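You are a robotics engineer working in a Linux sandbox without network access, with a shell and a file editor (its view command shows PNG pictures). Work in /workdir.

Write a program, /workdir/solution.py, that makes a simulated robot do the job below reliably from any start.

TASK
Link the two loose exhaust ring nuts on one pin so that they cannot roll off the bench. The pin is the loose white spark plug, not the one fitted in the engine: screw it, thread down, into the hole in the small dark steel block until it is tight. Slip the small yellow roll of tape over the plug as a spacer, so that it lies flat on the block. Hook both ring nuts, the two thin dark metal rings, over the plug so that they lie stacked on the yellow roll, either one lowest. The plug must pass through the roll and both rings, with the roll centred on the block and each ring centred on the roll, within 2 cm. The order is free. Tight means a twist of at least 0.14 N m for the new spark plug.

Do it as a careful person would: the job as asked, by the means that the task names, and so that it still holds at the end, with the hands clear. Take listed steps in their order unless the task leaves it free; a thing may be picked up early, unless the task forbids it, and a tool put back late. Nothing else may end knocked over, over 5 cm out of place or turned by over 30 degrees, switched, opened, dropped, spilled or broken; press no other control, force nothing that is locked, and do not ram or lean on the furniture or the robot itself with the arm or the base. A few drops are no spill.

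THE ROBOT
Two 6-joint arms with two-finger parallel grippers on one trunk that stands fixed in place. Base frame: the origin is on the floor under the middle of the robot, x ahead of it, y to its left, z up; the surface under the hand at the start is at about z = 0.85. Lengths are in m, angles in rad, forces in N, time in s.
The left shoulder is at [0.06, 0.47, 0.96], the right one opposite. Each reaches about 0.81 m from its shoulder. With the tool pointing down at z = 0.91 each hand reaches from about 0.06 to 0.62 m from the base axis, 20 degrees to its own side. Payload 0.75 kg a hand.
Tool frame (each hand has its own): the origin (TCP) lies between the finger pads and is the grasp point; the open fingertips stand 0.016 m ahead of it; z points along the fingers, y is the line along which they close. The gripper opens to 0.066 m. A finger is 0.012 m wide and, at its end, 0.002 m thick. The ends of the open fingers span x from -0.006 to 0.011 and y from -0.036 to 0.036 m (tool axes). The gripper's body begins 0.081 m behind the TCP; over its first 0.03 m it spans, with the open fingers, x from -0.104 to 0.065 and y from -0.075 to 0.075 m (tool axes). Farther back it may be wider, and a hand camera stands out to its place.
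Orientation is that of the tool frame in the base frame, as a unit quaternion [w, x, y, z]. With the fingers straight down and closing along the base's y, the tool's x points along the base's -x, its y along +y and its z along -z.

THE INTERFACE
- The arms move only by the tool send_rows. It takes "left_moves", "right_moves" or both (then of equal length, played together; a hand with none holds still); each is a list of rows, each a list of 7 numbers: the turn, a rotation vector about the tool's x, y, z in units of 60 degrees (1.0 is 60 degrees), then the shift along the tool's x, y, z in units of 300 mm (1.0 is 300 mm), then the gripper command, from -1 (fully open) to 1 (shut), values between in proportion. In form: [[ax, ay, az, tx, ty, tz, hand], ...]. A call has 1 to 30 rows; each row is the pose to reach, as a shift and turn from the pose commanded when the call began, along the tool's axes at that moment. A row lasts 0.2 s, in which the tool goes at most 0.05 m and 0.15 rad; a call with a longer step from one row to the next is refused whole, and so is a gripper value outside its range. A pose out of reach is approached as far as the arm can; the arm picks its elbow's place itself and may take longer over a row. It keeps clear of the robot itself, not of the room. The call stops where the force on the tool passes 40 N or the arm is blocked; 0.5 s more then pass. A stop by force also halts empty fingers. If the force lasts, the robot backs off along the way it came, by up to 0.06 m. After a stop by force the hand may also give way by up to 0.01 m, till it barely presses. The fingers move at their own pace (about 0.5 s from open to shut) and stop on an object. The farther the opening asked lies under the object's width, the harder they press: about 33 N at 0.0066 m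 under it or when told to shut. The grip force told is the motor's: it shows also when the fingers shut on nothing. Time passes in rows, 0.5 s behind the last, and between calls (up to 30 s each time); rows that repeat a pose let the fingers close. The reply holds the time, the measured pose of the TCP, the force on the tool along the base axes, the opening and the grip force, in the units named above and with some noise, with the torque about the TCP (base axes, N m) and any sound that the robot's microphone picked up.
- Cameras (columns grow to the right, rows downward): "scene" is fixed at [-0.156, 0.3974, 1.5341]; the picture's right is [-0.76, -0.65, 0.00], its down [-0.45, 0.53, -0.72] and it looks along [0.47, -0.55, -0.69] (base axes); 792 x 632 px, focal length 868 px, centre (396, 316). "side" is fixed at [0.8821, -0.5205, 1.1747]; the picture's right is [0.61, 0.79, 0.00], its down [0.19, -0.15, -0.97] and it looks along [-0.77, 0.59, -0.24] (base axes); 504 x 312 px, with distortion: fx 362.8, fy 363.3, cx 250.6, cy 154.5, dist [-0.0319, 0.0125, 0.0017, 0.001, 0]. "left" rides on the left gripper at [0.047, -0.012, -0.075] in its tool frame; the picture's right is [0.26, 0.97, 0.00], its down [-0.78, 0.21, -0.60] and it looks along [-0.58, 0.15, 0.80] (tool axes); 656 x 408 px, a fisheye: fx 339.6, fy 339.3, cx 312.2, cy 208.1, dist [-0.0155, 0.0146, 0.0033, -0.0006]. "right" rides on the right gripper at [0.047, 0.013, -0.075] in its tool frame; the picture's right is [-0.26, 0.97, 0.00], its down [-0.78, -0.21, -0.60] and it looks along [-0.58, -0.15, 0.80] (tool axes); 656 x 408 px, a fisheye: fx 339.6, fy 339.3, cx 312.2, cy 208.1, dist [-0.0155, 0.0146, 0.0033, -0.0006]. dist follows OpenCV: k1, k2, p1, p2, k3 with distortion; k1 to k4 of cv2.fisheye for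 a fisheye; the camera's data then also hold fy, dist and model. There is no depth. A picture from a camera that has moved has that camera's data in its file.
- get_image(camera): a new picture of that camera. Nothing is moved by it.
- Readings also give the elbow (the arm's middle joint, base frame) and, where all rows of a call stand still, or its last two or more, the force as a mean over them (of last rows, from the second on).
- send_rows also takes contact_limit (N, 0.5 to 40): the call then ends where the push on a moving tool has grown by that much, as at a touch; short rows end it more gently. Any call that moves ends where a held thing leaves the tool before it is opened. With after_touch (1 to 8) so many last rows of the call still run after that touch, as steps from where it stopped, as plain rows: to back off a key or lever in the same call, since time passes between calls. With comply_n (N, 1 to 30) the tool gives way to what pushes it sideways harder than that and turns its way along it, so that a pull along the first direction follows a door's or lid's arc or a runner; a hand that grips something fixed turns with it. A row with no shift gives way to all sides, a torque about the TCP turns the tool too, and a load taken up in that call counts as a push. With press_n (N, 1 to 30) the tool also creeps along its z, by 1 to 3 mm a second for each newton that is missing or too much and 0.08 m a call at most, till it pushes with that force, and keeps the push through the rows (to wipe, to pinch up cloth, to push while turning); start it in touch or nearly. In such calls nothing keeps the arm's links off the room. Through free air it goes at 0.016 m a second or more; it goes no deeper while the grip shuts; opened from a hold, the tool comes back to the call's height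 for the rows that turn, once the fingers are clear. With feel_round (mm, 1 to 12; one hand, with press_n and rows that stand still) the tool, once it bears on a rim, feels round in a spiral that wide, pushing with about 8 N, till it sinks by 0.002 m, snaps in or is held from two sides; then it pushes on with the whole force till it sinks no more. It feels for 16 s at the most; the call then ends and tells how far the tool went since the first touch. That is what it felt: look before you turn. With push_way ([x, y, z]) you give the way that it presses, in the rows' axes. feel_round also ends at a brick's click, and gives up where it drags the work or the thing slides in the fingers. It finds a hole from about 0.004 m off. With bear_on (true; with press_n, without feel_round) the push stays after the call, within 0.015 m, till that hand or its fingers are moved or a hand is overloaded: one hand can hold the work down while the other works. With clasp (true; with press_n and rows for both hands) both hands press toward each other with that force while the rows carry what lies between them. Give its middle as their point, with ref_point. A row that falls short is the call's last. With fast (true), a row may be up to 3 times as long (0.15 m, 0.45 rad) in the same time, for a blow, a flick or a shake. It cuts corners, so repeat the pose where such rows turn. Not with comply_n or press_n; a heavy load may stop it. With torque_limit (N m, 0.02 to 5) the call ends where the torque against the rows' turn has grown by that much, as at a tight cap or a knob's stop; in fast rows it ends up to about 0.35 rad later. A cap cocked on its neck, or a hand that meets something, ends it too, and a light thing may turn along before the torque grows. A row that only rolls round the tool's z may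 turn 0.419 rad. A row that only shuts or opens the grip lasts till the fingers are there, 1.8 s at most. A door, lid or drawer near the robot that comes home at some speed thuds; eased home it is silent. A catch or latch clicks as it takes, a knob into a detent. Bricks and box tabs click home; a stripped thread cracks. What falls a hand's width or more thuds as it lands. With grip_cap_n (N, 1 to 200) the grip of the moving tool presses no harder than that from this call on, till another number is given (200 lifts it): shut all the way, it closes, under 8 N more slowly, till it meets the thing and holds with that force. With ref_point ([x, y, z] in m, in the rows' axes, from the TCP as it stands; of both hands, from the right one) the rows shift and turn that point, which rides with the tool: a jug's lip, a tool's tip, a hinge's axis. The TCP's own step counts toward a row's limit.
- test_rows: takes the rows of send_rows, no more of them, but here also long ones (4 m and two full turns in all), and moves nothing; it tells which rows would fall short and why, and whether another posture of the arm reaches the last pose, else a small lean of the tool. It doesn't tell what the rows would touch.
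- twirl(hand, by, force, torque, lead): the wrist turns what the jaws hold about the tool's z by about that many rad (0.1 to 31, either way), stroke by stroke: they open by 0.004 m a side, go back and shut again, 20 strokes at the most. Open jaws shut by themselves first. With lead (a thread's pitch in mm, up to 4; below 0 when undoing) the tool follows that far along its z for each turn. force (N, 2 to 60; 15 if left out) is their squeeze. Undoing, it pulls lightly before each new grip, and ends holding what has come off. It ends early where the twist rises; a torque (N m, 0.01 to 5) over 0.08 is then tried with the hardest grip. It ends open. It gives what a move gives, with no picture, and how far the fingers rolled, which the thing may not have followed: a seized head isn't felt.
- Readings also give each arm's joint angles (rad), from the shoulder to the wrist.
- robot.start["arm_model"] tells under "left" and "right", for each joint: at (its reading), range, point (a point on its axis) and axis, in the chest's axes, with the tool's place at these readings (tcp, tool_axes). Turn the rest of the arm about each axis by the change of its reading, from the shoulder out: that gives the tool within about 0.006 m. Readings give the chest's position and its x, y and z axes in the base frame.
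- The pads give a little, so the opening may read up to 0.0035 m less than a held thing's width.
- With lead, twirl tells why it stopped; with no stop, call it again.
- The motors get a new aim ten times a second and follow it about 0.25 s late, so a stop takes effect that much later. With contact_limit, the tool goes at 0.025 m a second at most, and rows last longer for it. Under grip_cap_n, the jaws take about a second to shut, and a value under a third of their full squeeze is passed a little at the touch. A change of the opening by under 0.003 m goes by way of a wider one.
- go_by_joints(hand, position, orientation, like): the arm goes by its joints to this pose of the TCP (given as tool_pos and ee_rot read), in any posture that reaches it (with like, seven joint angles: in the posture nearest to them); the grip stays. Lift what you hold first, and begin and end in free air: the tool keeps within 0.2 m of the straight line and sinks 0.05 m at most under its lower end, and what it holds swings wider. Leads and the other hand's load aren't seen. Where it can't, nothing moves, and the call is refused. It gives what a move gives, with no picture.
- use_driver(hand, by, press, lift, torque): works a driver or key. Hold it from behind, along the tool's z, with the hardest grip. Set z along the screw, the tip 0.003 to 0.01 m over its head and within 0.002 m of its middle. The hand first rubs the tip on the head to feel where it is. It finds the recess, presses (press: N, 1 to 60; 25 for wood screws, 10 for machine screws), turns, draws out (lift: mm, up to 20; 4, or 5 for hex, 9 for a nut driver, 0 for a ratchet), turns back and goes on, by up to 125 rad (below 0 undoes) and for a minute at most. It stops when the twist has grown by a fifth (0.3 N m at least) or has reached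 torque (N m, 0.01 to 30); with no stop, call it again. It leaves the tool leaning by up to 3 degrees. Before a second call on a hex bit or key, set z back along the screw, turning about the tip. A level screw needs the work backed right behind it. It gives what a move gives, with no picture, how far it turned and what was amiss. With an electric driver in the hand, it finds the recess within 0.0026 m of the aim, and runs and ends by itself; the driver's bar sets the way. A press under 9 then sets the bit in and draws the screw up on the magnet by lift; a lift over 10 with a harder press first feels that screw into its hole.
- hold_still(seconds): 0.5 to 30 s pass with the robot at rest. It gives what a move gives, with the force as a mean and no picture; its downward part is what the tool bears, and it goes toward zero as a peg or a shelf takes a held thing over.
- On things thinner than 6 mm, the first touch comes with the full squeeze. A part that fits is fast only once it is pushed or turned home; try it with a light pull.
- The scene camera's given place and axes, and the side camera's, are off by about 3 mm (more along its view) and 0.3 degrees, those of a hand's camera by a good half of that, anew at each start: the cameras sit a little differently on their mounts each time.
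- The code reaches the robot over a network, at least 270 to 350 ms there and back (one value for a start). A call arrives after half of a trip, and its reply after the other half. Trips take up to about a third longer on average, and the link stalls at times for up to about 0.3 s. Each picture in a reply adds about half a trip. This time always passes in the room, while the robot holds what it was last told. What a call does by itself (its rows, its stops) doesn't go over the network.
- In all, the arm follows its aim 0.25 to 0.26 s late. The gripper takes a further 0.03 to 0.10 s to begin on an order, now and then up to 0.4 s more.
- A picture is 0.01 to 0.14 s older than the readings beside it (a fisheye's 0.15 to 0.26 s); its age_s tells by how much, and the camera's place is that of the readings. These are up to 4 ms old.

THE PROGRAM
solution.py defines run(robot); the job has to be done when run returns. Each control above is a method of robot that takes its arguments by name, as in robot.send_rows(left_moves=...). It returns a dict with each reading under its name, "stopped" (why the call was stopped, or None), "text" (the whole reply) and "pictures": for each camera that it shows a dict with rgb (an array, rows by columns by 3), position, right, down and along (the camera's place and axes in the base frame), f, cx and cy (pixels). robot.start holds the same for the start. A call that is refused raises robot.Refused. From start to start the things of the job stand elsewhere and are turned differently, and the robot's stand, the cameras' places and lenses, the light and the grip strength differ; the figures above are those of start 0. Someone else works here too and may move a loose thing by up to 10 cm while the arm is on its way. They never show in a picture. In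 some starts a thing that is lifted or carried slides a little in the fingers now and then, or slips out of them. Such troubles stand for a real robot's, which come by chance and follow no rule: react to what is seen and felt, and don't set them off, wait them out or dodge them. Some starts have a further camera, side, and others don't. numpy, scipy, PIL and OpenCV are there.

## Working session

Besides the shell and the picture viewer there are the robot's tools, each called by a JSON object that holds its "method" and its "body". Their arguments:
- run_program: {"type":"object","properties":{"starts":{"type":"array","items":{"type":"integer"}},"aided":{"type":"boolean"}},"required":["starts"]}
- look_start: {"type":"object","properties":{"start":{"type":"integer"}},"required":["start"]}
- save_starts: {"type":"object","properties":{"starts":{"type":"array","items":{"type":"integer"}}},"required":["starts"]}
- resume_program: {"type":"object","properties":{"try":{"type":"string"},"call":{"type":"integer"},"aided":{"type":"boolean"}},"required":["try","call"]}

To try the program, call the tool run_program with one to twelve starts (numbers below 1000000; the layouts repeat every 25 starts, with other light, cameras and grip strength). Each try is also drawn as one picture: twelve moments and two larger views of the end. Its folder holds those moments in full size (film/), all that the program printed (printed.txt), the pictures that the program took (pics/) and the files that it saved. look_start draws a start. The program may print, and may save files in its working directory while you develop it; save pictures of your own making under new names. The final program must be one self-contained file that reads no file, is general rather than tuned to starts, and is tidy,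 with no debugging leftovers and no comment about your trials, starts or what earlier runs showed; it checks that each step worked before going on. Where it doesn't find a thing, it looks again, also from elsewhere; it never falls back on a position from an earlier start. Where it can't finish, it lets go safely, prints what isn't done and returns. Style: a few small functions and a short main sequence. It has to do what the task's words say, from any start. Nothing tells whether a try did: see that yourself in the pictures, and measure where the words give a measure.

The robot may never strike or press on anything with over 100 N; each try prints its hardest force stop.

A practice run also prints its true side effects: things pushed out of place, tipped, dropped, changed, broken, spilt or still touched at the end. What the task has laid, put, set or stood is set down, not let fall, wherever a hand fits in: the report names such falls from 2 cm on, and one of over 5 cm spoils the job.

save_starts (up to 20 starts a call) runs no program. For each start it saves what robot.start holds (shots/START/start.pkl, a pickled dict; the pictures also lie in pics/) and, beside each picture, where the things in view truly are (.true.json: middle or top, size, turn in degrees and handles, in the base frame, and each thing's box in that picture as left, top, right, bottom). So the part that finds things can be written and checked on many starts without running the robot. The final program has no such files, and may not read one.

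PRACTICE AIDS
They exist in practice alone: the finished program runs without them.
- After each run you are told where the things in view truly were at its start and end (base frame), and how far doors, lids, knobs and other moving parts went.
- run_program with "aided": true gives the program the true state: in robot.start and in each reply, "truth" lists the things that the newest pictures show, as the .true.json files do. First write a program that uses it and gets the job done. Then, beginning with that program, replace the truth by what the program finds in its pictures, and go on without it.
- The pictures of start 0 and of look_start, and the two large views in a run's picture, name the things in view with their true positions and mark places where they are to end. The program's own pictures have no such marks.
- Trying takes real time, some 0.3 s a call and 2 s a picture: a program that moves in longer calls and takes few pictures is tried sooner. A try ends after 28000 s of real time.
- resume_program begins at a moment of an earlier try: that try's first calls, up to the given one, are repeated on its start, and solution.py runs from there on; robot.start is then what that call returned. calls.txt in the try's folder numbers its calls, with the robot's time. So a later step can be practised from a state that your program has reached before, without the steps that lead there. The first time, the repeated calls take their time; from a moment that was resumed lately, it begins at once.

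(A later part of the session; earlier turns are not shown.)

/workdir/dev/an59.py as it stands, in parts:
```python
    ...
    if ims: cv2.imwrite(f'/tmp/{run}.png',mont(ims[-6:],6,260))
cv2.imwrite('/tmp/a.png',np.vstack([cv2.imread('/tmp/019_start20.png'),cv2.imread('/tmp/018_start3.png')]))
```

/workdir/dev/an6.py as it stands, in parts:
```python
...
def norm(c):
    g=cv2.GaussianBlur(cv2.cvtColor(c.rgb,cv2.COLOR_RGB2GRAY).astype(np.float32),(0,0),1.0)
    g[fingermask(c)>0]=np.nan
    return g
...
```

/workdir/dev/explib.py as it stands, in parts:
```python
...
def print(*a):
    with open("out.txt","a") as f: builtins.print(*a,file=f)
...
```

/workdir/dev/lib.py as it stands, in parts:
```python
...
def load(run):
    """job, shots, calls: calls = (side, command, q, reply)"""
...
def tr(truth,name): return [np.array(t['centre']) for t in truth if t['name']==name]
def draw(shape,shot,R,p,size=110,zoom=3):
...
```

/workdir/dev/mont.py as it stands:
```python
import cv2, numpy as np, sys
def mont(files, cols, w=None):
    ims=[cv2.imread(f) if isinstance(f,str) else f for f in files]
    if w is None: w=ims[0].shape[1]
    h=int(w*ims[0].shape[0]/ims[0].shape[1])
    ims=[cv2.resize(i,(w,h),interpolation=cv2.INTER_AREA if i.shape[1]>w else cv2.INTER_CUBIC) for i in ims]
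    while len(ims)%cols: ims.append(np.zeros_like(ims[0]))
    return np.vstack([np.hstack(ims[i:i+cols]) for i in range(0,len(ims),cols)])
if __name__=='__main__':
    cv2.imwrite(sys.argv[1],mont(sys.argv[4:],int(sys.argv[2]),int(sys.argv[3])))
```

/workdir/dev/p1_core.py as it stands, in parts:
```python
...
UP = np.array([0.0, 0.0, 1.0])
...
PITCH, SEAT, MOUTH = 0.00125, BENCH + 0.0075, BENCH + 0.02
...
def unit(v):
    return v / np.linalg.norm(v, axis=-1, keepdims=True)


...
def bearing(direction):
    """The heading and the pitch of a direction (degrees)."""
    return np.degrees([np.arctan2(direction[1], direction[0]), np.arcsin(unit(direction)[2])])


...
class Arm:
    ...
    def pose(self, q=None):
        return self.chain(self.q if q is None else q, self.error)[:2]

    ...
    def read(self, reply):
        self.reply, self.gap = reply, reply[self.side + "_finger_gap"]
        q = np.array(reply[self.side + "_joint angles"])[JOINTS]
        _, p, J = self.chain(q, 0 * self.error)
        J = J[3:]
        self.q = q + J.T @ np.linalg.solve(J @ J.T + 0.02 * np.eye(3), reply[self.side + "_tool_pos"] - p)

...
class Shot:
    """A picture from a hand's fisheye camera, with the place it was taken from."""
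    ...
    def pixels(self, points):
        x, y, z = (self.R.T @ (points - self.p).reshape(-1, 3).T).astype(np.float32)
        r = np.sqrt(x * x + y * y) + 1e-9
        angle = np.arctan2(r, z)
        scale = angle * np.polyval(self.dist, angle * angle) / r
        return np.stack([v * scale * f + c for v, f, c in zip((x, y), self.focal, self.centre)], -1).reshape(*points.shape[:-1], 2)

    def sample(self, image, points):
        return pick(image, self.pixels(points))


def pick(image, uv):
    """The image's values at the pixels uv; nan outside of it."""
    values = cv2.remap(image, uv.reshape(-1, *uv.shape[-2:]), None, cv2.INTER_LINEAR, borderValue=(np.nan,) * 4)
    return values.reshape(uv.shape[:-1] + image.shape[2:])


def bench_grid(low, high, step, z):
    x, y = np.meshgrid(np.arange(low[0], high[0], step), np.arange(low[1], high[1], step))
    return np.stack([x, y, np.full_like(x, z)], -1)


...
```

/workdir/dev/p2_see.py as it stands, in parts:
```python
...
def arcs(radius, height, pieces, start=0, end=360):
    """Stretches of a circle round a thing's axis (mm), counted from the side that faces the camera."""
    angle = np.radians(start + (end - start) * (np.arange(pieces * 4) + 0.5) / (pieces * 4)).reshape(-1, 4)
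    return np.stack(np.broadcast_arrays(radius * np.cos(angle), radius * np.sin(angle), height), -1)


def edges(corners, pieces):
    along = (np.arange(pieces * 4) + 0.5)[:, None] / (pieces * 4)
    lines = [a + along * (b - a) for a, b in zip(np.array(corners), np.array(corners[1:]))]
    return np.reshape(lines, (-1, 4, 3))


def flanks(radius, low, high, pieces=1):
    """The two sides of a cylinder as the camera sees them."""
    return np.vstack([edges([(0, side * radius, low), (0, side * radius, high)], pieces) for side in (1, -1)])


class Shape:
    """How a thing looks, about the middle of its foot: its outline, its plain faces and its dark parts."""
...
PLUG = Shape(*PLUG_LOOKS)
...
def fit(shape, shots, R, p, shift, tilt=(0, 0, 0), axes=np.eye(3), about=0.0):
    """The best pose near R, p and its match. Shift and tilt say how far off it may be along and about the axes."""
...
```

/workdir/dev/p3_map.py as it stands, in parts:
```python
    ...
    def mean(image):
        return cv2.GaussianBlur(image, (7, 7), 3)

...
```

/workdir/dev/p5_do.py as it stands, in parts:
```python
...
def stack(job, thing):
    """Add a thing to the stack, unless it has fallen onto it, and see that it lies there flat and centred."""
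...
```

```bash
cd /workdir/dev; python3 - <<'E'
import pickle,glob,re,collections
log=pickle.load(open('/workdir/runs/021_start51/log.pkl','rb'))
for n,k,o in log:
    if o.get('t') in (189.6,200.2,419.6): print(o['t'],o['stopped'],o['text'][:700],'\n',list(o.keys()))
C=collections.Counter()
for f in sorted(glob.glob('/workdir/runs/0[12]*/log.pkl'))[-17:]:
    for n,k,o in pickle.load(open(f,'rb')):
        if n=='send_rows':
            t=o['text'].split('\nt:')[0]; C[(f.split('/')[-2],re.sub(r'[-\d.]+','#',t)[:220])]+=1
for k,v in C.items(): print(v,k)
E
```

```text
189.6 None t: 189.6
left_tool_pos: [0.3019, 0.0469, 0.9009]
left_ee_rot: [0.01, 0.843, -0.538, -0.015]
left_wrist_force: [-3.5, 4.2, 11.6]
left_wrist_torque: [-0.33, -0.43, -0.34]
left_finger_gap: 0.0211
left_grasp_force: 31.9
left_joint angles: [1.038, 0.532, 0.0, 1.335, 0.033, 1.29, 3.033]
left_elbow: [0.1629, 0.2939, 1.1879]
right_tool_pos: [0.1976, -0.4042, 1.1239]
right_ee_rot: [0.021, 0.012, 1.0, 0.016]
right_wrist_force: [3.5, 1.7, 1.7]
right_wrist_torque: [0.03, 0.04, -0.01]
right_finger_gap: 0.0659
right_grasp_force: 0.0
right_joint angles: [0.429, -0.682, 0.0, 1.939, 0.012, 1.834, 0.457]
right_elbow: [-0.0701, -0.53, 1.2301]
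left joints allow a turn about the tool's z of: [6.109, 0.0]
chest p 
 ['stopped', 'text', 't', 'left_tool_pos', 'left_ee_rot', 'left_wrist_force', 'left_wrist_torque', 'left_finger_gap', 'left_grasp_force', 'left_joint angles', 'left_elbow', 'right_tool_pos', 'right_ee_rot', 'right_wrist_force', 'right_wrist_torque', 'right_finger_gap', 'right_grasp_force', 'right_joint angles', 'right_elbow', "left joints allow a turn about the tool's z of", 'chest position', 'chest axes', 'truth', 'pictures']
200.2 None t: 200.2
left_tool_pos: [0.3016, 0.0484, 0.9011]
left_ee_rot: [0.008, 0.844, -0.536, -0.015]
left_wrist_force: [-6.6, 8.2, 10.6]
left_wrist_torque: [-0.19, -0.37, -0.34]
left_finger_gap: 0.0192
left_grasp_force: 32.3
left_joint angles: [1.038, 0.529, 0.0, 1.34, 0.03, 1.29, 3.039]
left_elbow: [0.1629, 0.2951, 1.1889]
right_tool_pos: [0.1973, -0.4044, 1.1239]
right_ee_rot: [0.022, 0.012, 1.0, 0.017]
right_wrist_force: [3.1, 0.9, 2.2]
right_wrist_torque: [0.0, 0.02, -0.01]
right_finger_gap: 0.0659
right_grasp_force: 0.0
right_joint angles: [0.429, -0.684, 0.0, 1.939, 0.012, 1.834, 0.457]
right_elbow: [-0.0711, -0.53, 1.23]
left joints allow a turn about the tool's z of: [6.109, 0.0]
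chest posit 
 ['stopped', 'text', 't', 'left_tool_pos', 'left_ee_rot', 'left_wrist_force', 'left_wrist_torque', 'left_finger_gap', 'left_grasp_force', 'left_joint angles', 'left_elbow', 'right_tool_pos', 'right_ee_rot', 'right_wrist_force', 'right_wrist_torque', 'right_finger_gap', 'right_grasp_force', 'right_joint angles', 'right_elbow', "left joints allow a turn about the tool's z of", 'chest position', 'chest axes', 'truth', 'pictures']
419.6 None t: 419.6
left_tool_pos: [0.5034, 0.3068, 1.1492]
left_ee_rot: [0.019, -0.03, 0.999, -0.011]
left_wrist_force: [-12.0, 3.4, -5.9]
left_wrist_torque: [-0.22, -0.39, -0.03]
left_finger_gap: 0.0659
left_grasp_force: 0.0
left_joint angles: [0.349, 0.641, 0.0, 0.272, 0.009, 2.189, 0.415]
left_elbow: [0.273, 0.3921, 1.1651]
left hand out of reach, approached as far as the arm can: row 11 (row 11: joint 5 at its end (1 is at the shoulder); short by 0.032 m and 0.017 rad)
right_tool_pos: [0.1966, -0.405, 1.1249]
right_ee_rot: [0.025, 0.012, 0.999, 0.018]
right_wrist_force: [0.1, 1.1, -1.0]
right_wrist_torque: [0.01, -0.02, -0.01]
right_finger_gap: 0.0659
right_grasp_force: 0.0
right_joint angles: [0. 
 ['stopped', 'text', 't', 'left_tool_pos', 'left_ee_rot', 'left_wrist_force', 'left_wrist_torque', 'left_finger_gap', 'left_grasp_force', 'left_joint angles', 'left_elbow', 'left hand out of reach, approached as far as the arm can', 'right_tool_pos', 'right_ee_rot', 'right_wrist_force', 'right_wrist_torque', 'right_finger_gap', 'right_grasp_force', 'right_joint angles', 'right_elbow', "left joints allow a turn about the tool's z of", 'chest position', 'chest axes', 'truth', 'pictures']
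240 ('018_start0', 't: #\nleft_tool_pos: [#, #, #]\nleft_ee_rot: [#, #, #, #]\nleft_wrist_force: [#, #, #]\nleft_wrist_torque: [#, #, #]\nleft_finger_gap: #\nleft_grasp_force: #\nleft_joint angles: [#, #, #, #, #, #, #]\nleft_elbow: [#, #, #]\nright')
204 ('018_start3', 't: #\nleft_tool_pos: [#, #, #]\nleft_ee_rot: [#, #, #, #]\nleft_wrist_force: [#, #, #]\nleft_wrist_torque: [#, #, #]\nleft_finger_gap: #\nleft_grasp_force: #\nleft_joint angles: [#, #, #, #, #, #, #]\nleft_elbow: [#, #, #]\nright')
388 ('019_start0', 't: #\nleft_tool_pos: [#, #, #]\nleft_ee_rot: [#, #, #, #]\nleft_wrist_force: [#, #, #]\nleft_wrist_torque: [#, #, #]\nleft_finger_gap: #\nleft_grasp_force: #\nleft_joint angles: [#, #, #, #, #, #, #]\nleft_elbow: [#, #, #]\nright')
233 ('019_start12', 't: #\nleft_tool_pos: [#, #, #]\nleft_ee_rot: [#, #, #, #]\nleft_wrist_force: [#, #, #]\nleft_wrist_torque: [#, #, #]\nleft_finger_gap: #\nleft_grasp_force: #\nleft_joint angles: [#, #, #, #, #, #, #]\nleft_elbow: [#, #, #]\nright')
265 ('019_start14', 't: #\nleft_tool_pos: [#, #, #]\nleft_ee_rot: [#, #, #, #]\nleft_wrist_force: [#, #, #]\nleft_wrist_torque: [#, #, #]\nleft_finger_gap: #\nleft_grasp_force: #\nleft_joint angles: [#, #, #, #, #, #, #]\nleft_elbow: [#, #, #]\nright')
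244 ('019_start20', 't: #\nleft_tool_pos: [#, #, #]\nleft_ee_rot: [#, #, #, #]\nleft_wrist_force: [#, #, #]\nleft_wrist_torque: [#, #, #]\nleft_finger_gap: #\nleft_grasp_force: #\nleft_joint angles: [#, #, #, #, #, #, #]\nleft_elbow: [#, #, #]\nright')
316 ('019_start6', 't: #\nleft_tool_pos: [#, #, #]\nleft_ee_rot: [#, #, #, #]\nleft_wrist_force: [#, #, #]\nleft_wrist_torque: [#, #, #]\nleft_finger_gap: #\nleft_grasp_force: #\nleft_joint angles: [#, #, #, #, #, #, #]\nleft_elbow: [#, #, #]\nright')
233 ('019_start9', 't: #\nleft_tool_pos: [#, #, #]\nleft_ee_rot: [#, #, #, #]\nleft_wrist_force: [#, #, #]\nleft_wrist_torque: [#, #, #]\nleft_finger_gap: #\nleft_grasp_force: #\nleft_joint angles: [#, #, #, #, #, #, #]\nleft_elbow: [#, #, #]\nright')
124 ('020_start0', 't: #\nleft_tool_pos: [#, #, #]\nleft_ee_rot: [#, #, #, #]\nleft_wrist_force: [#, #, #]\nleft_wrist_torque: [#, #, #]\nleft_finger_gap: #\nleft_grasp_force: #\nleft_joint angles: [#, #, #, #, #, #, #]\nleft_elbow: [#, #, #]\nright')
117 ('020_start12', 't: #\nleft_tool_pos: [#, #, #]\nleft_ee_rot: [#, #, #, #]\nleft_wrist_force: [#, #, #]\nleft_wrist_torque: [#, #, #]\nleft_finger_gap: #\nleft_grasp_force: #\nleft_joint angles: [#, #, #, #, #, #, #]\nleft_elbow: [#, #, #]\nright')
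111 ('020_start6', 't: #\nleft_tool_pos: [#, #, #]\nleft_ee_rot: [#, #, #, #]\nleft_wrist_force: [#, #, #]\nleft_wrist_torque: [#, #, #]\nleft_finger_gap: #\nleft_grasp_force: #\nleft_joint angles: [#, #, #, #, #, #, #]\nleft_elbow: [#, #, #]\nright')
127 ('020_start9', 't: #\nleft_tool_pos: [#, #, #]\nleft_ee_rot: [#, #, #, #]\nleft_wrist_force: [#, #, #]\nleft_wrist_torque: [#, #, #]\nleft_finger_gap: #\nleft_grasp_force: #\nleft_joint angles: [#, #, #, #, #, #, #]\nleft_elbow: [#, #, #]\nright')
162 ('021_start51', 't: #\nleft_tool_pos: [#, #, #]\nleft_ee_rot: [#, #, #, #]\nleft_wrist_force: [#, #, #]\nleft_wrist_torque: [#, #, #]\nleft_finger_gap: #\nleft_grasp_force: #\nleft_joint angles: [#, #, #, #, #, #, #]\nleft_elbow: [#, #, #]\nright')
6 ('021_start51', 't: #\nleft_tool_pos: [#, #, #]\nleft_ee_rot: [#, #, #, #]\nleft_wrist_force: [#, #, #]\nleft_wrist_torque: [#, #, #]\nleft_finger_gap: #\nleft_grasp_force: #\nleft_joint angles: [#, #, #, #, #, #, #]\nleft_elbow: [#, #, #]\nleft ')
238 ('021_start55', 't: #\nleft_tool_pos: [#, #, #]\nleft_ee_rot: [#, #, #, #]\nleft_wrist_force: [#, #, #]\nleft_wrist_torque: [#, #, #]\nleft_finger_gap: #\nleft_grasp_force: #\nleft_joint angles: [#, #, #, #, #, #, #]\nleft_elbow: [#, #, #]\nright')
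310 ('021_start69', 't: #\nleft_tool_pos: [#, #, #]\nleft_ee_rot: [#, #, #, #]\nleft_wrist_force: [#, #, #]\nleft_wrist_torque: [#, #, #]\nleft_finger_gap: #\nleft_grasp_force: #\nleft_joint angles: [#, #, #, #, #, #, #]\nleft_elbow: [#, #, #]\nright')
558 ('021_start71', 't: #\nleft_tool_pos: [#, #, #]\nleft_ee_rot: [#, #, #, #]\nleft_wrist_force: [#, #, #]\nleft_wrist_torque: [#, #, #]\nleft_finger_gap: #\nleft_grasp_force: #\nleft_joint angles: [#, #, #, #, #, #, #]\nleft_elbow: [#, #, #]\nright')
306 ('021_start74', 't: #\nleft_tool_pos: [#, #, #]\nleft_ee_rot: [#, #, #, #]\nleft_wrist_force: [#, #, #]\nleft_wrist_torque: [#, #, #]\nleft_finger_gap: #\nleft_grasp_force: #\nleft_joint angles: [#, #, #, #, #, #, #]\nleft_elbow: [#, #, #]\nright')
```

```bash
cd /workdir/dev; f(){ grep -v -E "stroke|pivot" $1/out.txt | sed 's/array(//g; s/np.float64//g; s/  */ /g' | cut -c1-190; }; f ../runs/021_start71 | sed -n '50,75p'; cat > an64.py <<'E'
exec(open('lib.py').read())
run=sys.argv[1]; t0,t1=float(sys.argv[2]),float(sys.argv[3])
job,shots,calls=load(run); ims=[]
for s in shots:
    if t0<=s.t<=t1:
        im=(255*(s.rgb[...,::-1]/255)**0.8).astype(np.uint8).copy(); cv2.putText(im,'%d t%.0f'%(s.call,s.t),(5,20),0,0.6,(0,0,255),2); ims.append(im)
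cv2.imwrite('/tmp/a.png',mont(ims[:9],3,int(sys.argv[4]) if len(sys.argv)>4 else 520)); print(len(ims))
E
python3 an64.py 021_start71 670 725
```

```text
 travel right bow 4 risk 38.8
 travel right bow 4 risk 44.3
 travel right bow 4 risk 56.2
 travel right bow 1 risk 56.5
 travel right bow 5 risk 68.3
 travel right bow 5 risk 70.5
 travel right bow 5 risk 54.2
 travel right bow 5 risk 76.0
 travel right bow 5 risk 87.4
 travel right bow 5 risk 84.4
 travel right bow 1 risk 10.6
 search plug [([0.4126, 0.0324, 0.8575]), [0., 0.]), (0.57))]
 search tape [([0.414 , 0.1855, 0.85 ]), [0., 0.]), (0.34))]
 search tape [([ 0.6815, -0.0749, 0.8729]), [0., 0.]), (0.35))]
 search ring [([0.4211, 0.1885, 0.85 ]), [0., 0.]), (0.87))]
 search ring [([0.4064, 0.1198, 0.85 ]), [0., 0.]), (0.83))]
 choice look at the block cost 3.0 ['left', (9, 0), (-111, 0)]
 choice look at the block cost 1.8 [(-81, 20), (-141, 20)]
 confirm plug [ 1.5 -0.9 0. ] 0.64 far [ 1. -1. 0.] 0.64 
 stacked [ 5.6 2.5 -0. ] 0.12 next level 0.18
SETBACK the tape does not lie on the stack
 travel left bow 2 risk 64.6
 travel left bow 5 risk 59.9
 travel left bow 5 risk 29.3
 travel left bow 1 risk 86.8
 travel left bow 4 risk 87.3
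9
```

View /tmp/a.png

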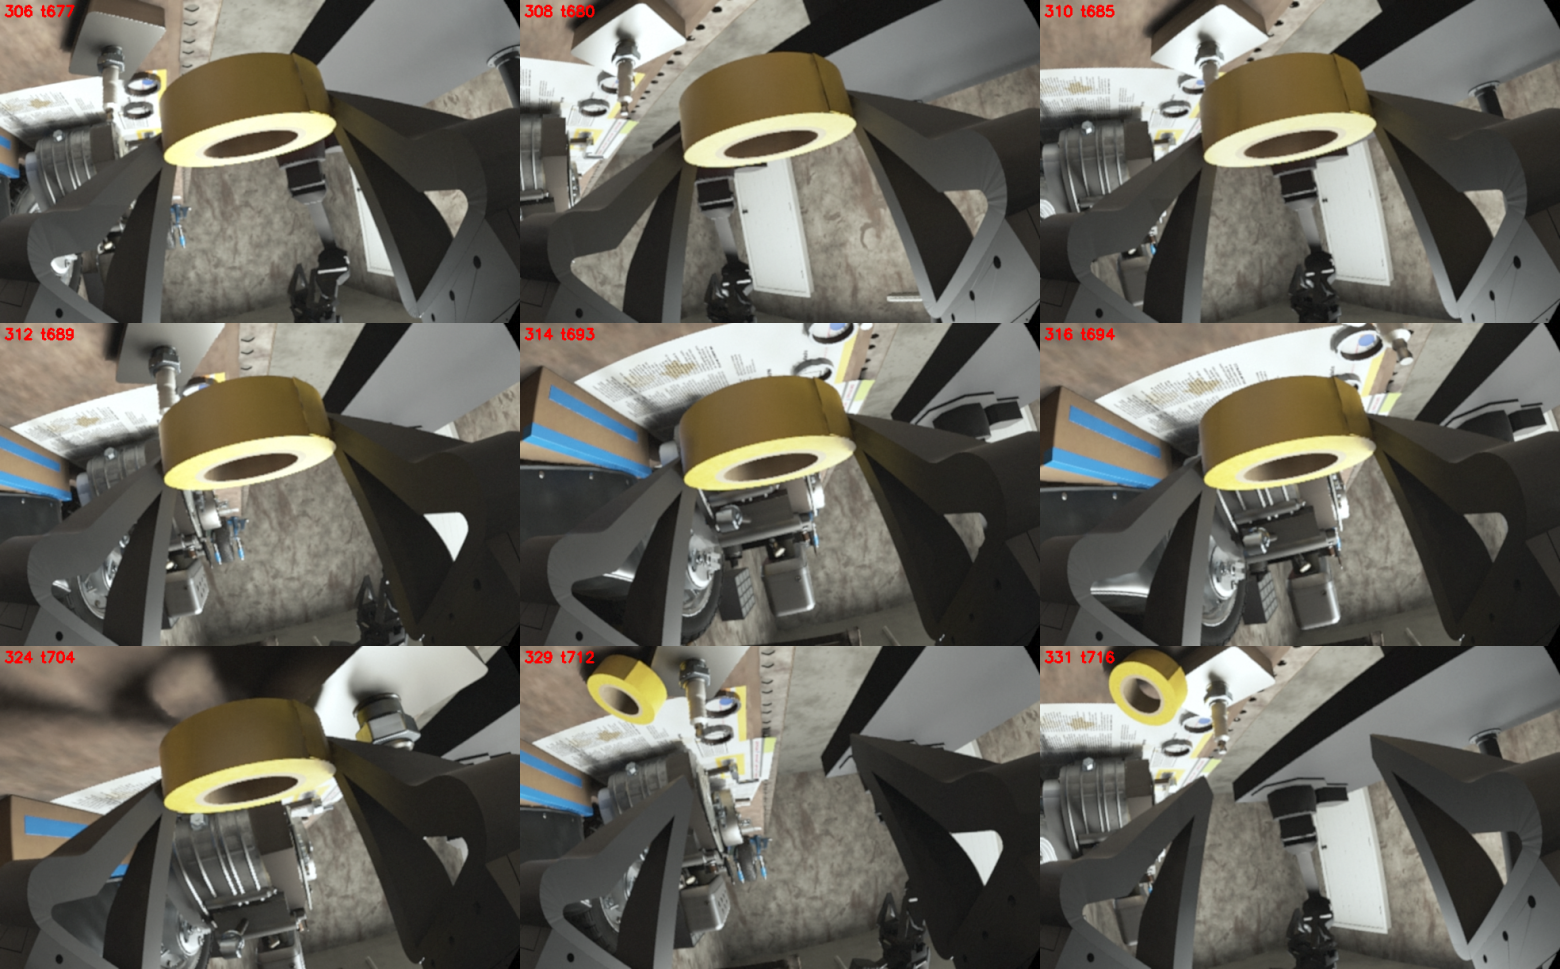

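```bash
cd /workdir/dev; cat > an65.py <<'E'
exec(open('lib.py').read())
job,shots,calls=load('021_start71'); ims=[]
S={s.call:s for s in shots}
for c in (306,308,310,312,329,331):
    s=S[c]; t=tr(s.truth,'new spark plug'); b=[x for x in s.truth if x['name']=='spark plug stand']; print(c,t,b and (b[0]['centre'],b[0]['yaw']),s.p,bearing(t[0]-s.p))
    p=np.r_[t[0][:2],SEAT]+[0.0025,-0.0005,0]
    R1,p1,sc=fit(PLUG,[s],np.eye(3),p,(0.003,0.003,0)); R2,p2,sc2=fit(PLUG,[s],np.eye(3),p,(0.003,0.003,0.003)); print('   ',(p1-p)*1e3,sc,(p2-p)*1e3,sc2)
    ims.append(draw(PLUG,s,np.eye(3),p,150,2))
for a,b in((306,308),(310,312),(329,331)):
    R1,p1,sc=fit(PLUG,[S[a],S[b]],np.eye(3),p,(0.003,0.003,0)); print(a,b,(p1-p)*1e3,sc)
    R1,p1,sc=fit(PLUG,[S[a],S[b]],np.eye(3),p,(0.003,0.003,0.003)); print(a,b,(p1-p)*1e3,sc)
cv2.imwrite('/tmp/a.png',mont(ims,6,260))
E
python3 an65.py; grep pivot ../runs/021_start71/out.txt | tail -5;  grep stroke ../runs/021_start71/out.txt | tail -8
```

```text
306 [array([0.417, 0.03 , 0.894])] ([0.417, 0.03, 0.861], -120.0) [ 0.3741 -0.1454  1.0063] [ 76.2639 -31.8937]
    [13.4357  7.2846  0.    ] 0.5215955902548397 [10.417  -0.6084  5.8196] 0.5320353507995605
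308 [array([0.417, 0.03 , 0.894])] ([0.417, 0.03, 0.861], -120.0) [ 0.4654 -0.1445  1.0089] [105.4914 -32.4096]
    [ 3.3583 -6.6992  0.    ] 0.2999081488917856 [ 1.6284 -0.2455 -5.9276] 0.3477469332077924
310 [array([0.417, 0.03 , 0.894])] ([0.417, 0.03, 0.861], -120.0) [ 0.4754 -0.1387  1.0025] [109.1053 -31.2875]
    [ 9.9817 -7.029   0.    ] 0.29847044103285847 [ 8.8085 -0.7797 -6.5899] 0.33338156868429747
312 [array([0.417, 0.03 , 0.894])] ([0.417, 0.03, 0.861], -120.0) [ 0.3876 -0.1171  0.9998] [ 78.6787 -35.2016]
    [11.0388  1.5509  0.    ] 0.38820843135609345 [ 9.1854 -6.1912  5.2562] 0.4019222960752599
329 [array([0.411, 0.033, 0.894])] ([0.411, 0.033, 0.861], -121.0) [ 0.3864 -0.1152  1.0067] [ 80.589  -36.8799]
    [-6.1293 -4.91    0.    ] 0.3524920145670573 [-6.1403 -4.9818  0.0754] 0.3527971758986964
331 [array([0.411, 0.033, 0.894])] ([0.411, 0.033, 0.861], -121.0) [ 0.4763 -0.1365  1.0094] [111.0791 -32.4117]
    [ 4.0478 -8.0636  0.    ] 0.26827440542333264 [ 3.0791 -3.5464 -6.423 ] 0.3539717758403105
306 308 [-0.4058  5.5118  0.    ] 0.22296632105304348
306 308 [-1.6625  1.3505 -2.6957] 0.25243362495976107
310 312 [ 6.4116 -0.1174  0.    ] 0.15014195057653612
310 312 [ 5.3156 -4.3007 -9.4076] 0.3521560699709
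329 331 [10.994  -1.3905  0.    ] 0.26456335667640934
329 331 [ 1.4668  0.5246 -6.1796] 0.3531284447639219
   pivot [-0.2 -0. ] [0.4218 0.0249] [([0.419, 0.028, 0.861], -110.0)]
   pivot [-0.3  0.5] [0.4218 0.0249] [([0.419, 0.028, 0.861], -110.0)]
   pivot [-0.1  0.3] [0.4216 0.0252] [([0.418, 0.028, 0.861], -110.0)]
   pivot [-0.7  0.1] [0.4216 0.0253] [([0.418, 0.028, 0.861], -110.0)]
   pivot [-0.7  0.5] [0.4212 0.0254] [([0.418, 0.029, 0.861], -110.0)]
   stroke t 620.6 z 0.4 -0.01 0.0187 [ 0.  -0.2 -0.5] [11.2, -14.6, 16.5]
   stroke t 621.8 z 0.4 0.07 0.0187 [ 0.  -0.1 -0.6] [-8.8, 7.3, 14.7]
   stroke t 628.2 z 0.2 0.06 0.0187 [ 0.4 -0.3 -0.3] [10.4, -15.5, 14.8]
   stroke t 629.4 z 0.2 0.05 0.0187 [ 0.2 -0.3 -0.4] [11.1, -16.3, 15.8]
   stroke t 630.6 z 0.2 -0.03 0.0187 [ 0.1 -0.2 -0.4] [12.9, -15.7, 16.9]
   stroke t 631.8 z 0.2 0.2 0.0187 [ 0.3 -0.4 -0.8] [-9.4, 8.6, 14.5]
   stroke t 638.3 z 0.0 0.31 0.0187 [-0.   0.1 -0.3] [9.8, -15.4, 16.4]
   stroke t 639.5 z 0.0 0.35 0.0191 [-1.2  0.9 -0.2] [10.7, -13.8, 15.8]
```

View /tmp/a.png

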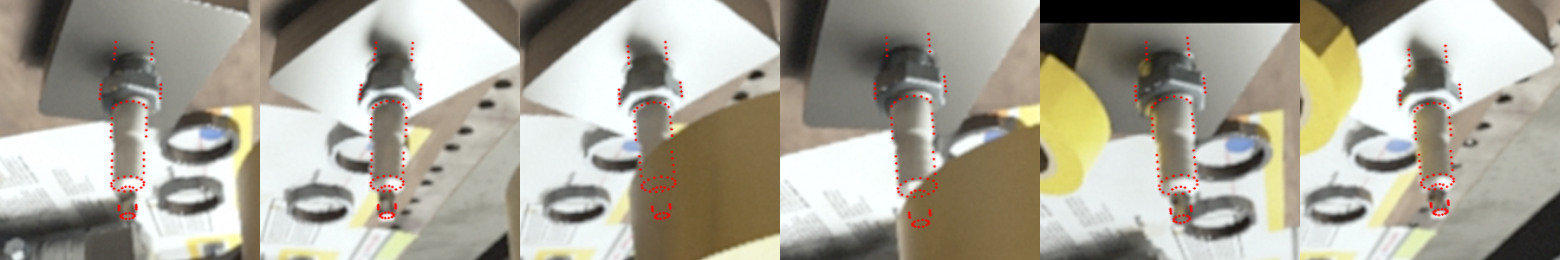

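```bash
cd /workdir/dev; cat > an66.py <<'E'
# collect groups of close views of the upright plug, with its true foot in the calibrated frame
exec(open('lib.py').read())
G=[]
for run in sys.argv[1:]:
    job,shots,calls=load(run)
    T0={}
    for n,k,o in job.log[:60]:
        for t in o.get('truth',[]): T0.setdefault((t['name'],round(t['centre'][1],1) if 'nut' in t['name'] else 0),t)
    off=np.mean([job.block.p[:2]-T0[('spark plug stand',0)]['centre'][:2],job.plug.p[:2]-T0[('new spark plug',0)]['centre'][:2]],0)
    if run.startswith('019'): shots=[s for s in shots]
    def ok(s):
        t=[t for t in s.truth if t['name']=='new spark plug']
        if not t or t[0]['tilt']>2: return None
        c=np.array(t[0]['centre']); foot=np.r_[c[:2]+off,c[2]-0.0365]
        if np.linalg.norm(s.p-foot)>0.26 or (abs(s.pixels(foot[None]+0.04*UP)[0]-s.centre)>s.centre-25).any(): return None
        if np.linalg.norm(s.arm.pose(s.q)[1]-c)<0.045 or not np.isfinite(s.sample(s.grey,(foot+0.04*UP)[None,None])).all(): return None
        return foot
    i=0;n=0
    while i<len(shots):
        s=shots[i]; f=ok(s); i+=1
        if f is None or s.p[2]>1.07: continue
        g=[s]
        if f[2]>0.855:
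            if i<len(shots) and shots[i].call==s.call+2 and shots[i].arm is s.arm and ok(shots[i]) is not None: g.append(shots[i]); i+=1
            else: continue
        elif n>2: continue
        n+=1
        held=[t for t in s.truth if t['name'] in('insulating tape','exhaust ring nut') and np.linalg.norm(t['centre']-s.arm.pose(s.q)[1])<0.03]
        on=sum(t['name'] in('insulating tape','exhaust ring nut') and np.linalg.norm((t['centre']-f)[:2])<0.02 and t['centre'][2]<0.91 for t in s.truth)
        G.append(dict(run=run,call=s.call,foot=f,held=held and held[0]['name'][-4:],on=on,views=[dict(rgb=x.rgb,R=x.R,p=x.p,focal=x.focal,centre=x.centre,dist=x.dist,mask=np.isnan(x.grey),tool=x.arm.pose(x.q),heldc=[np.r_[t['centre'][:2]+off,t['centre'][2]] for t in x.truth if t['name'] in('insulating tape','exhaust ring nut') and np.linalg.norm(t['centre']-x.arm.pose(x.q)[1])<0.03]) for x in g]))
    print(run,off,n,flush=True)
pickle.dump(G,open('plugsets.pkl','wb')); print(len(G),sum(len(g['views'])==2 for g in G))
E
python3 an66.py 018_start0 018_start3 019_start0 019_start20 019_start6 019_start9 019_start12 019_start14 021_start51 021_start55 021_start69 021_start71 021_start74
```

```text
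018_start0 [0.0009 0.001 ] 1
018_start3 [-0.0016  0.0034] 2
019_start0 [0.0009 0.001 ] 12
019_start20 [-0.0023 -0.0023] 11
019_start6 [-0.0062 -0.0028] 10
019_start9 [-0.0034  0.0016] 1
019_start12 [0.0017 0.004 ] 1
019_start14 [0.0059 0.0067] 2
021_start51 [-0.0019 -0.0004] 2
021_start55 [-0.0004 -0.0023] 11
021_start69 [0.0033 0.0031] 11
021_start71 [ 0.0025 -0.0002] 15
021_start74 [0.0026 0.0062] 12
91 73
```

```bash
cd /workdir/dev; cat > pl.py <<'E'
exec(open('lib.py').read())
G=pickle.load(open('plugsets.pkl','rb'))
def mk(v,held,maskheld=False):
    s=Shot.__new__(Shot); s.__dict__.update(v)
    s.tone=np.log(cv2.GaussianBlur(s.rgb.astype(np.float32),(0,0),0.7)+12); s.tone[s.mask]=np.nan
    if held and maskheld and v['heldc']:
        r,h=(32,11) if held=='tape' else (23,5.5)
        pts=np.vstack([arcs(r,z,6).reshape(-1,3) for z in(-h,h)])*1e-3+v['heldc'][0]
        cv2.fillPoly(s.tone,[cv2.convexHull(s.pixels(pts).astype(np.int32))],(np.nan,)*3)
    s.grey=s.tone.mean(-1); return s
E
cat > an67.py <<'E'
exec(open('pl.py').read())
ims=[]
for g in G[::2]:
    s=mk(g['views'][-1],g['held']); im=draw(Shape([flanks(7,1,2)]),s,np.eye(3),g['foot']+0.035*UP,110,1.6); cv2.putText(im,g['run'][4:].replace('start','')+' '+str(g['call']),(2,12),0,0.4,(0,0,255)); ims.append(im)
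cv2.imwrite('/tmp/a.png',mont(ims[:45],9))
E
python3 an67.py
```

```text
(no output)
```

View /tmp/a.png

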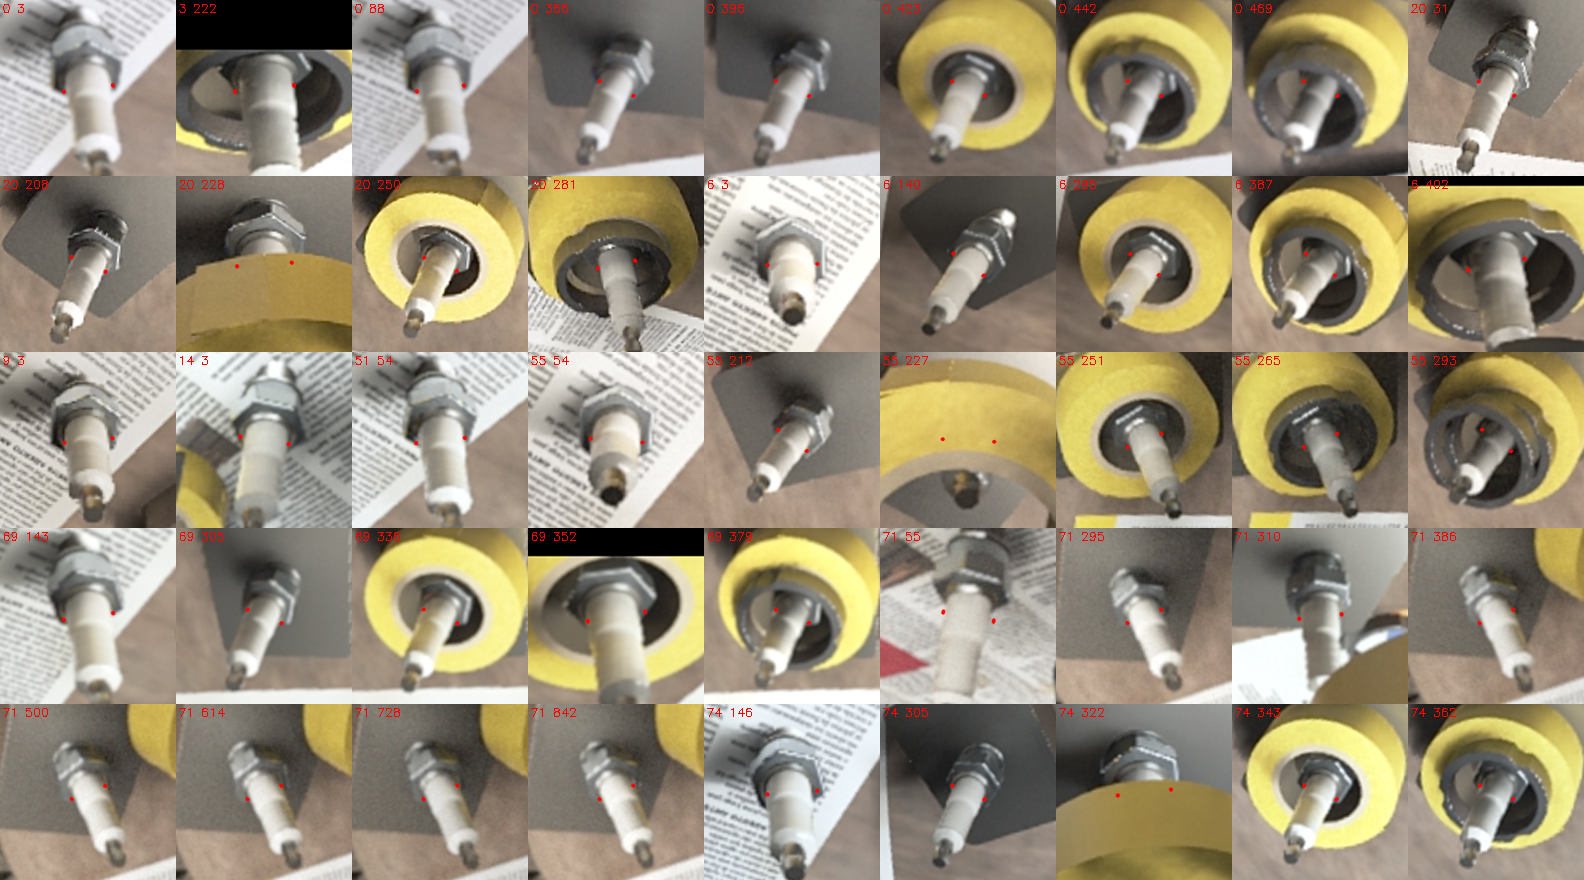

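```bash
cd /workdir/dev; cat >> pl.py <<'E'
G=[g for g in G if all(not v['heldc'] or np.linalg.norm((v['heldc'][0]-g['foot'])[:2])>0.03 for v in g['views']) and not(g['run']=='021_start71' and g['call']>450)]
OUT=[flanks(7, 1, 12), flanks(11, 21, 29), arcs(6.3, 33.4, 2, -80, 80), flanks(6.2, 35, 45), flanks(5.5, 49, 59),
               arcs(5.6, 61.7, 4), arcs(2.3, 63.7, 1, -70, 70), flanks(2.9, 69, 71), arcs(2.3, 73, 3)]
PL=[arcs(6.2, 39, 2, -50, 50), arcs(5.5, 51, 2, -50, 50), edges([(6, 0, 36), (5.5, 0, 58)], 2)]
DK=dict(hextop=arcs(7.7, 31, 2, -80, 80),termtop=arcs(1,73,1),hexside=arcs(10.5,25,2,-60,60),termside=edges([(2.5,0,65),(2.5,0,71)],1),shoulder=np.vstack([arcs(4.2,62.5,1,-90,-30),arcs(4.2,62.5,1,30,90)]),crimp=arcs(7.5,32,2,-70,70))
ALL=Shape(OUT,PL,list(DK.values()))
def feats(shots,p,reach):
    E=[];D=[]
    for shot in shots:
        foot=p; axis=np.broadcast_to(UP,p.shape)
        across = unit(np.cross(axis, shot.p - foot))
        uv = shot.pixels(ALL.points.reshape(-1, 3) @ np.stack([np.cross(across, axis), across, axis], 1) + foot[:, None])
        uv = np.ascontiguousarray(uv.reshape(len(p), -1, 4, 2).transpose(2, 1, 0, 3))
        along = np.gradient(uv.view(np.complex64), axis=0) + np.float32(1e-6)
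        normal = (along * (1j * reach / abs(along))).view(np.float32)
        steps = pick(shot.tone, uv + normal) - pick(shot.tone, uv - normal)
        step, noise = (v @ np.ones(3, np.float32) for v in (steps.mean(0) ** 2, steps.var(0)))
        edge = step / (step + 0.04 + 3 * noise)
        g=pick(shot.grey,uv).mean(0); pl=g[ALL.plain].mean(0); d=g[ALL.dark]; k=np.cumsum([0]+[len(v) for v in DK.values()])
        E.append(edge[~ALL.dark]); D.append(np.array([pl-d[a:b].mean(0) for a,b in zip(k,k[1:])]))
    return np.array(E,np.float16),np.array(D,np.float16)
E
cat > an68.py <<'E'
exec(open('pl.py').read())
F=[]
for g in G:
    S=[mk(v,g['held'],True) for v in g['views']]
    near=bench_grid((-.004,)*2,(.0041,)*2,0.0005,0).reshape(-1,3)
    far=bench_grid((-.12,)*2,(.12,)*2,0.0015,0).reshape(-1,3); r=np.linalg.norm(far,axis=1); far=far[(r>0.012)&(r<0.12)]
    a=feats(S,near+g['foot'],1.5); b=[feats(S,x+g['foot'],1.5) for x in np.array_split(far,30)]
    F.append((near,a,far,[np.concatenate([x[i] for x in b],-1) for i in(0,1)]))
pickle.dump(F,open('plugfeats.pkl','wb')); print(len(F))
E
time python3 an68.py; cat > an69.py <<'E'
exec(open('pl.py').read())
F=pickle.load(open('plugfeats.pkl','rb')); no=ALL.outline.sum(); print(no,list(DK))
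def score(E,D,w,lo=-1,wd=0.4,scale=0.7,W=None,wp=1):
    E=E.astype(np.float32);D=D.astype(np.float32); W=np.ones(no) if W is None else W; count=W.sum()
    tot=(np.nansum(E[:,:no]*W[:,None],1)-wp*np.nansum(E[:,no:],1)).sum(0); seen=(np.isfinite(E[:,:no])*W[:,None]).sum((0,1))
    w=np.array(w,float); d=(D[:,w!=0]*w[w!=0,None]).sum(1)/abs(w).sum()
    tot=tot+wd*count*np.nan_to_num(d/scale).clip(lo,1).sum(0); seen=seen+wd*count*np.isfinite(d).sum(0)
    return tot/(seen+0.3*count)
def ev(name,**k):
    t=[];f=[];e=[]
    for near,a,far,b in F:
        s=score(*a,**k); t.append(s.max()); e.append(np.linalg.norm(near[s.argmax()])*1e3); f.append(score(*b,**k).max())
    t,f,e=map(np.array,(t,f,e)); m=t-f
    print('%-22s true'%name,np.percentile(t,[0,5,25,50]).round(2),'false',np.percentile(f,[50,75,95,100]).round(2),'margin',np.percentile(m,[0,5,25,50]).round(2),'err',np.percentile(e,[50,90]).round(1),[(G[i]['run'][9:],G[i]['call']) for i in np.argsort(m)[:3]])
if __name__=='__main__':
    ev('now',w=[2,1,0,0,0,0]); ev('clip0',w=[2,1,0,0,0,0],lo=0); ev('none',w=[2,1,0,0,0,0],wd=0)
    ev('termtop',w=[0,1,0,0,0,0]); ev('termside',w=[0,0,0,1,0,0]); ev('hexside',w=[0,0,1,0,0,0]); ev('hexside+term',w=[0,1,2,1,0,0]); ev('hexside+term2',w=[0,1,1,1,0,0]); ev('all',w=[2,1,2,1,0,0]); ev('crimp',w=[0,1,2,1,0,2])
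    ev('hs+t .2',w=[0,1,2,1,0,0],wd=0.2); ev('hs+t sc.4',w=[0,1,2,1,0,0],scale=0.4);ev('hs+t wp2',w=[0,1,2,1,0,0],wp=2);ev('t-sh',w=[0,1,0,1,-1,0])
    Et=[];Ef=[];Dt=[];Df=[]
    for near,a,far,b in F:
        i=score(*a,w=[0,1,2,1,0,0]).argmax(); j=np.argsort(-score(*b,w=[0,1,2,1,0,0]))[:5]
        Et+=list(a[0][:,:,i]); Ef+=list(b[0][:,:,j].transpose(0,2,1).reshape(-1,a[0].shape[1])); Dt+=list(a[1][:,:,i]); Df+=list(b[1][:,:,j].transpose(0,2,1).reshape(-1,6))
    np.set_printoptions(precision=2)
    print(np.nanmean(np.float32(Et),0)); print(np.nanmean(np.float32(Ef),0)); print(np.nanpercentile(np.float32(Dt),[5,25,50],0)); print(np.nanpercentile(np.float32(Df),[50],0))
E
python3 an69.py
```

```text
75
20 ['hextop', 'termtop', 'hexside', 'termside', 'shoulder', 'crimp']
now                    true [0.22 0.4  0.48 0.52] false [0.36 0.39 0.44 0.46] margin [-0.25  0.01  0.11  0.17] err [1.1 1.8] [('71', 329), ('71', 306), ('71', 310)]
clip0                  true [0.3  0.4  0.48 0.52] false [0.36 0.39 0.44 0.46] margin [-0.16  0.01  0.11  0.17] err [1.1 1.8] [('71', 329), ('71', 306), ('71', 310)]
none                   true [0.27 0.32 0.35 0.38] false [0.26 0.28 0.33 0.38] margin [-0.01  0.03  0.08  0.11] err [1.4 2. ] [('20', 3), ('71', 55), ('20', 224)]
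termtop                true [0.16 0.39 0.48 0.52] false [0.41 0.43 0.46 0.49] margin [-0.32 -0.04  0.06  0.11] err [1.1 2. ] [('71', 329), ('71', 306), ('71', 310)]
termside               true [0.29 0.33 0.42 0.49] false [0.41 0.44 0.47 0.49] margin [-0.16 -0.11  0.01  0.07] err [1.1 2. ] [('0', 469), ('69', 394), ('71', 329)]
hexside                true [0.26 0.32 0.4  0.49] false [0.38 0.41 0.44 0.48] margin [-0.12 -0.05  0.01  0.09] err [1.6 5. ] [('51', 54), ('6', 117), ('55', 54)]
hexside+term           true [0.32 0.35 0.42 0.51] false [0.39 0.41 0.44 0.49] margin [-0.14 -0.07  0.04  0.11] err [1.4 2.1] [('71', 329), ('71', 306), ('71', 310)]
hexside+term2          true [0.31 0.35 0.45 0.5 ] false [0.4  0.42 0.45 0.49] margin [-0.18 -0.06  0.04  0.1 ] err [1.1 1.9] [('71', 329), ('71', 306), ('71', 310)]
all                    true [0.32 0.37 0.45 0.52] false [0.36 0.38 0.44 0.48] margin [-0.17 -0.02  0.09  0.15] err [1.1 1.9] [('71', 329), ('71', 306), ('71', 310)]
crimp                  true [0.32 0.35 0.44 0.5 ] false [0.35 0.38 0.44 0.48] margin [-0.17 -0.04  0.09  0.14] err [1.1 2. ] [('71', 329), ('71', 306), ('71', 310)]
hs+t .2                true [0.28 0.35 0.39 0.45] false [0.32 0.33 0.38 0.41] margin [-0.06 -0.01  0.08  0.13] err [1.4 2. ] [('71', 329), ('20', 3), ('71', 306)]
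hs+t sc.4              true [0.35 0.39 0.49 0.53] false [0.41 0.42 0.46 0.49] margin [-0.11 -0.04  0.08  0.12] err [1.1 2.1] [('71', 310), ('71', 306), ('71', 329)]
hs+t wp2               true [0.26 0.3  0.36 0.46] false [0.37 0.39 0.43 0.48] margin [-0.17 -0.11 -0.01  0.07] err [1.1 2.2] [('71', 329), ('71', 306), ('71', 310)]
t-sh                   true [0.33 0.38 0.45 0.49] false [0.37 0.41 0.43 0.48] margin [-0.14 -0.03  0.07  0.12] err [1.1 1.9] [('71', 329), ('71', 306), ('71', 310)]
[0.19 0.22 0.47 0.54 0.33 0.65 0.65 0.85 0.58 0.72 0.38 0.27 0.3  0.41 0.83 0.67 0.7  0.67 0.85 0.61 0.21 0.41 0.13 0.21 0.43 0.49]
[0.11 0.15 0.13 0.16 0.17 0.23 0.13 0.14 0.19 0.21 0.38 0.32 0.39 0.32 0.46 0.53 0.48 0.33 0.37 0.31 0.08 0.1  0.12 0.14 0.04 0.06]
[[ 0.29  0.16  0.03  0.07 -0.7   0.24]
 [ 0.57  0.65  0.41  0.36 -0.42  0.48]
 [ 0.73  0.96  0.76  0.57 -0.26  0.57]]
[[0.1  1.25 0.34 1.11 0.67 0.08]]
real	0m23.944s
user	0m23.332s
sys	0m0.800s
```

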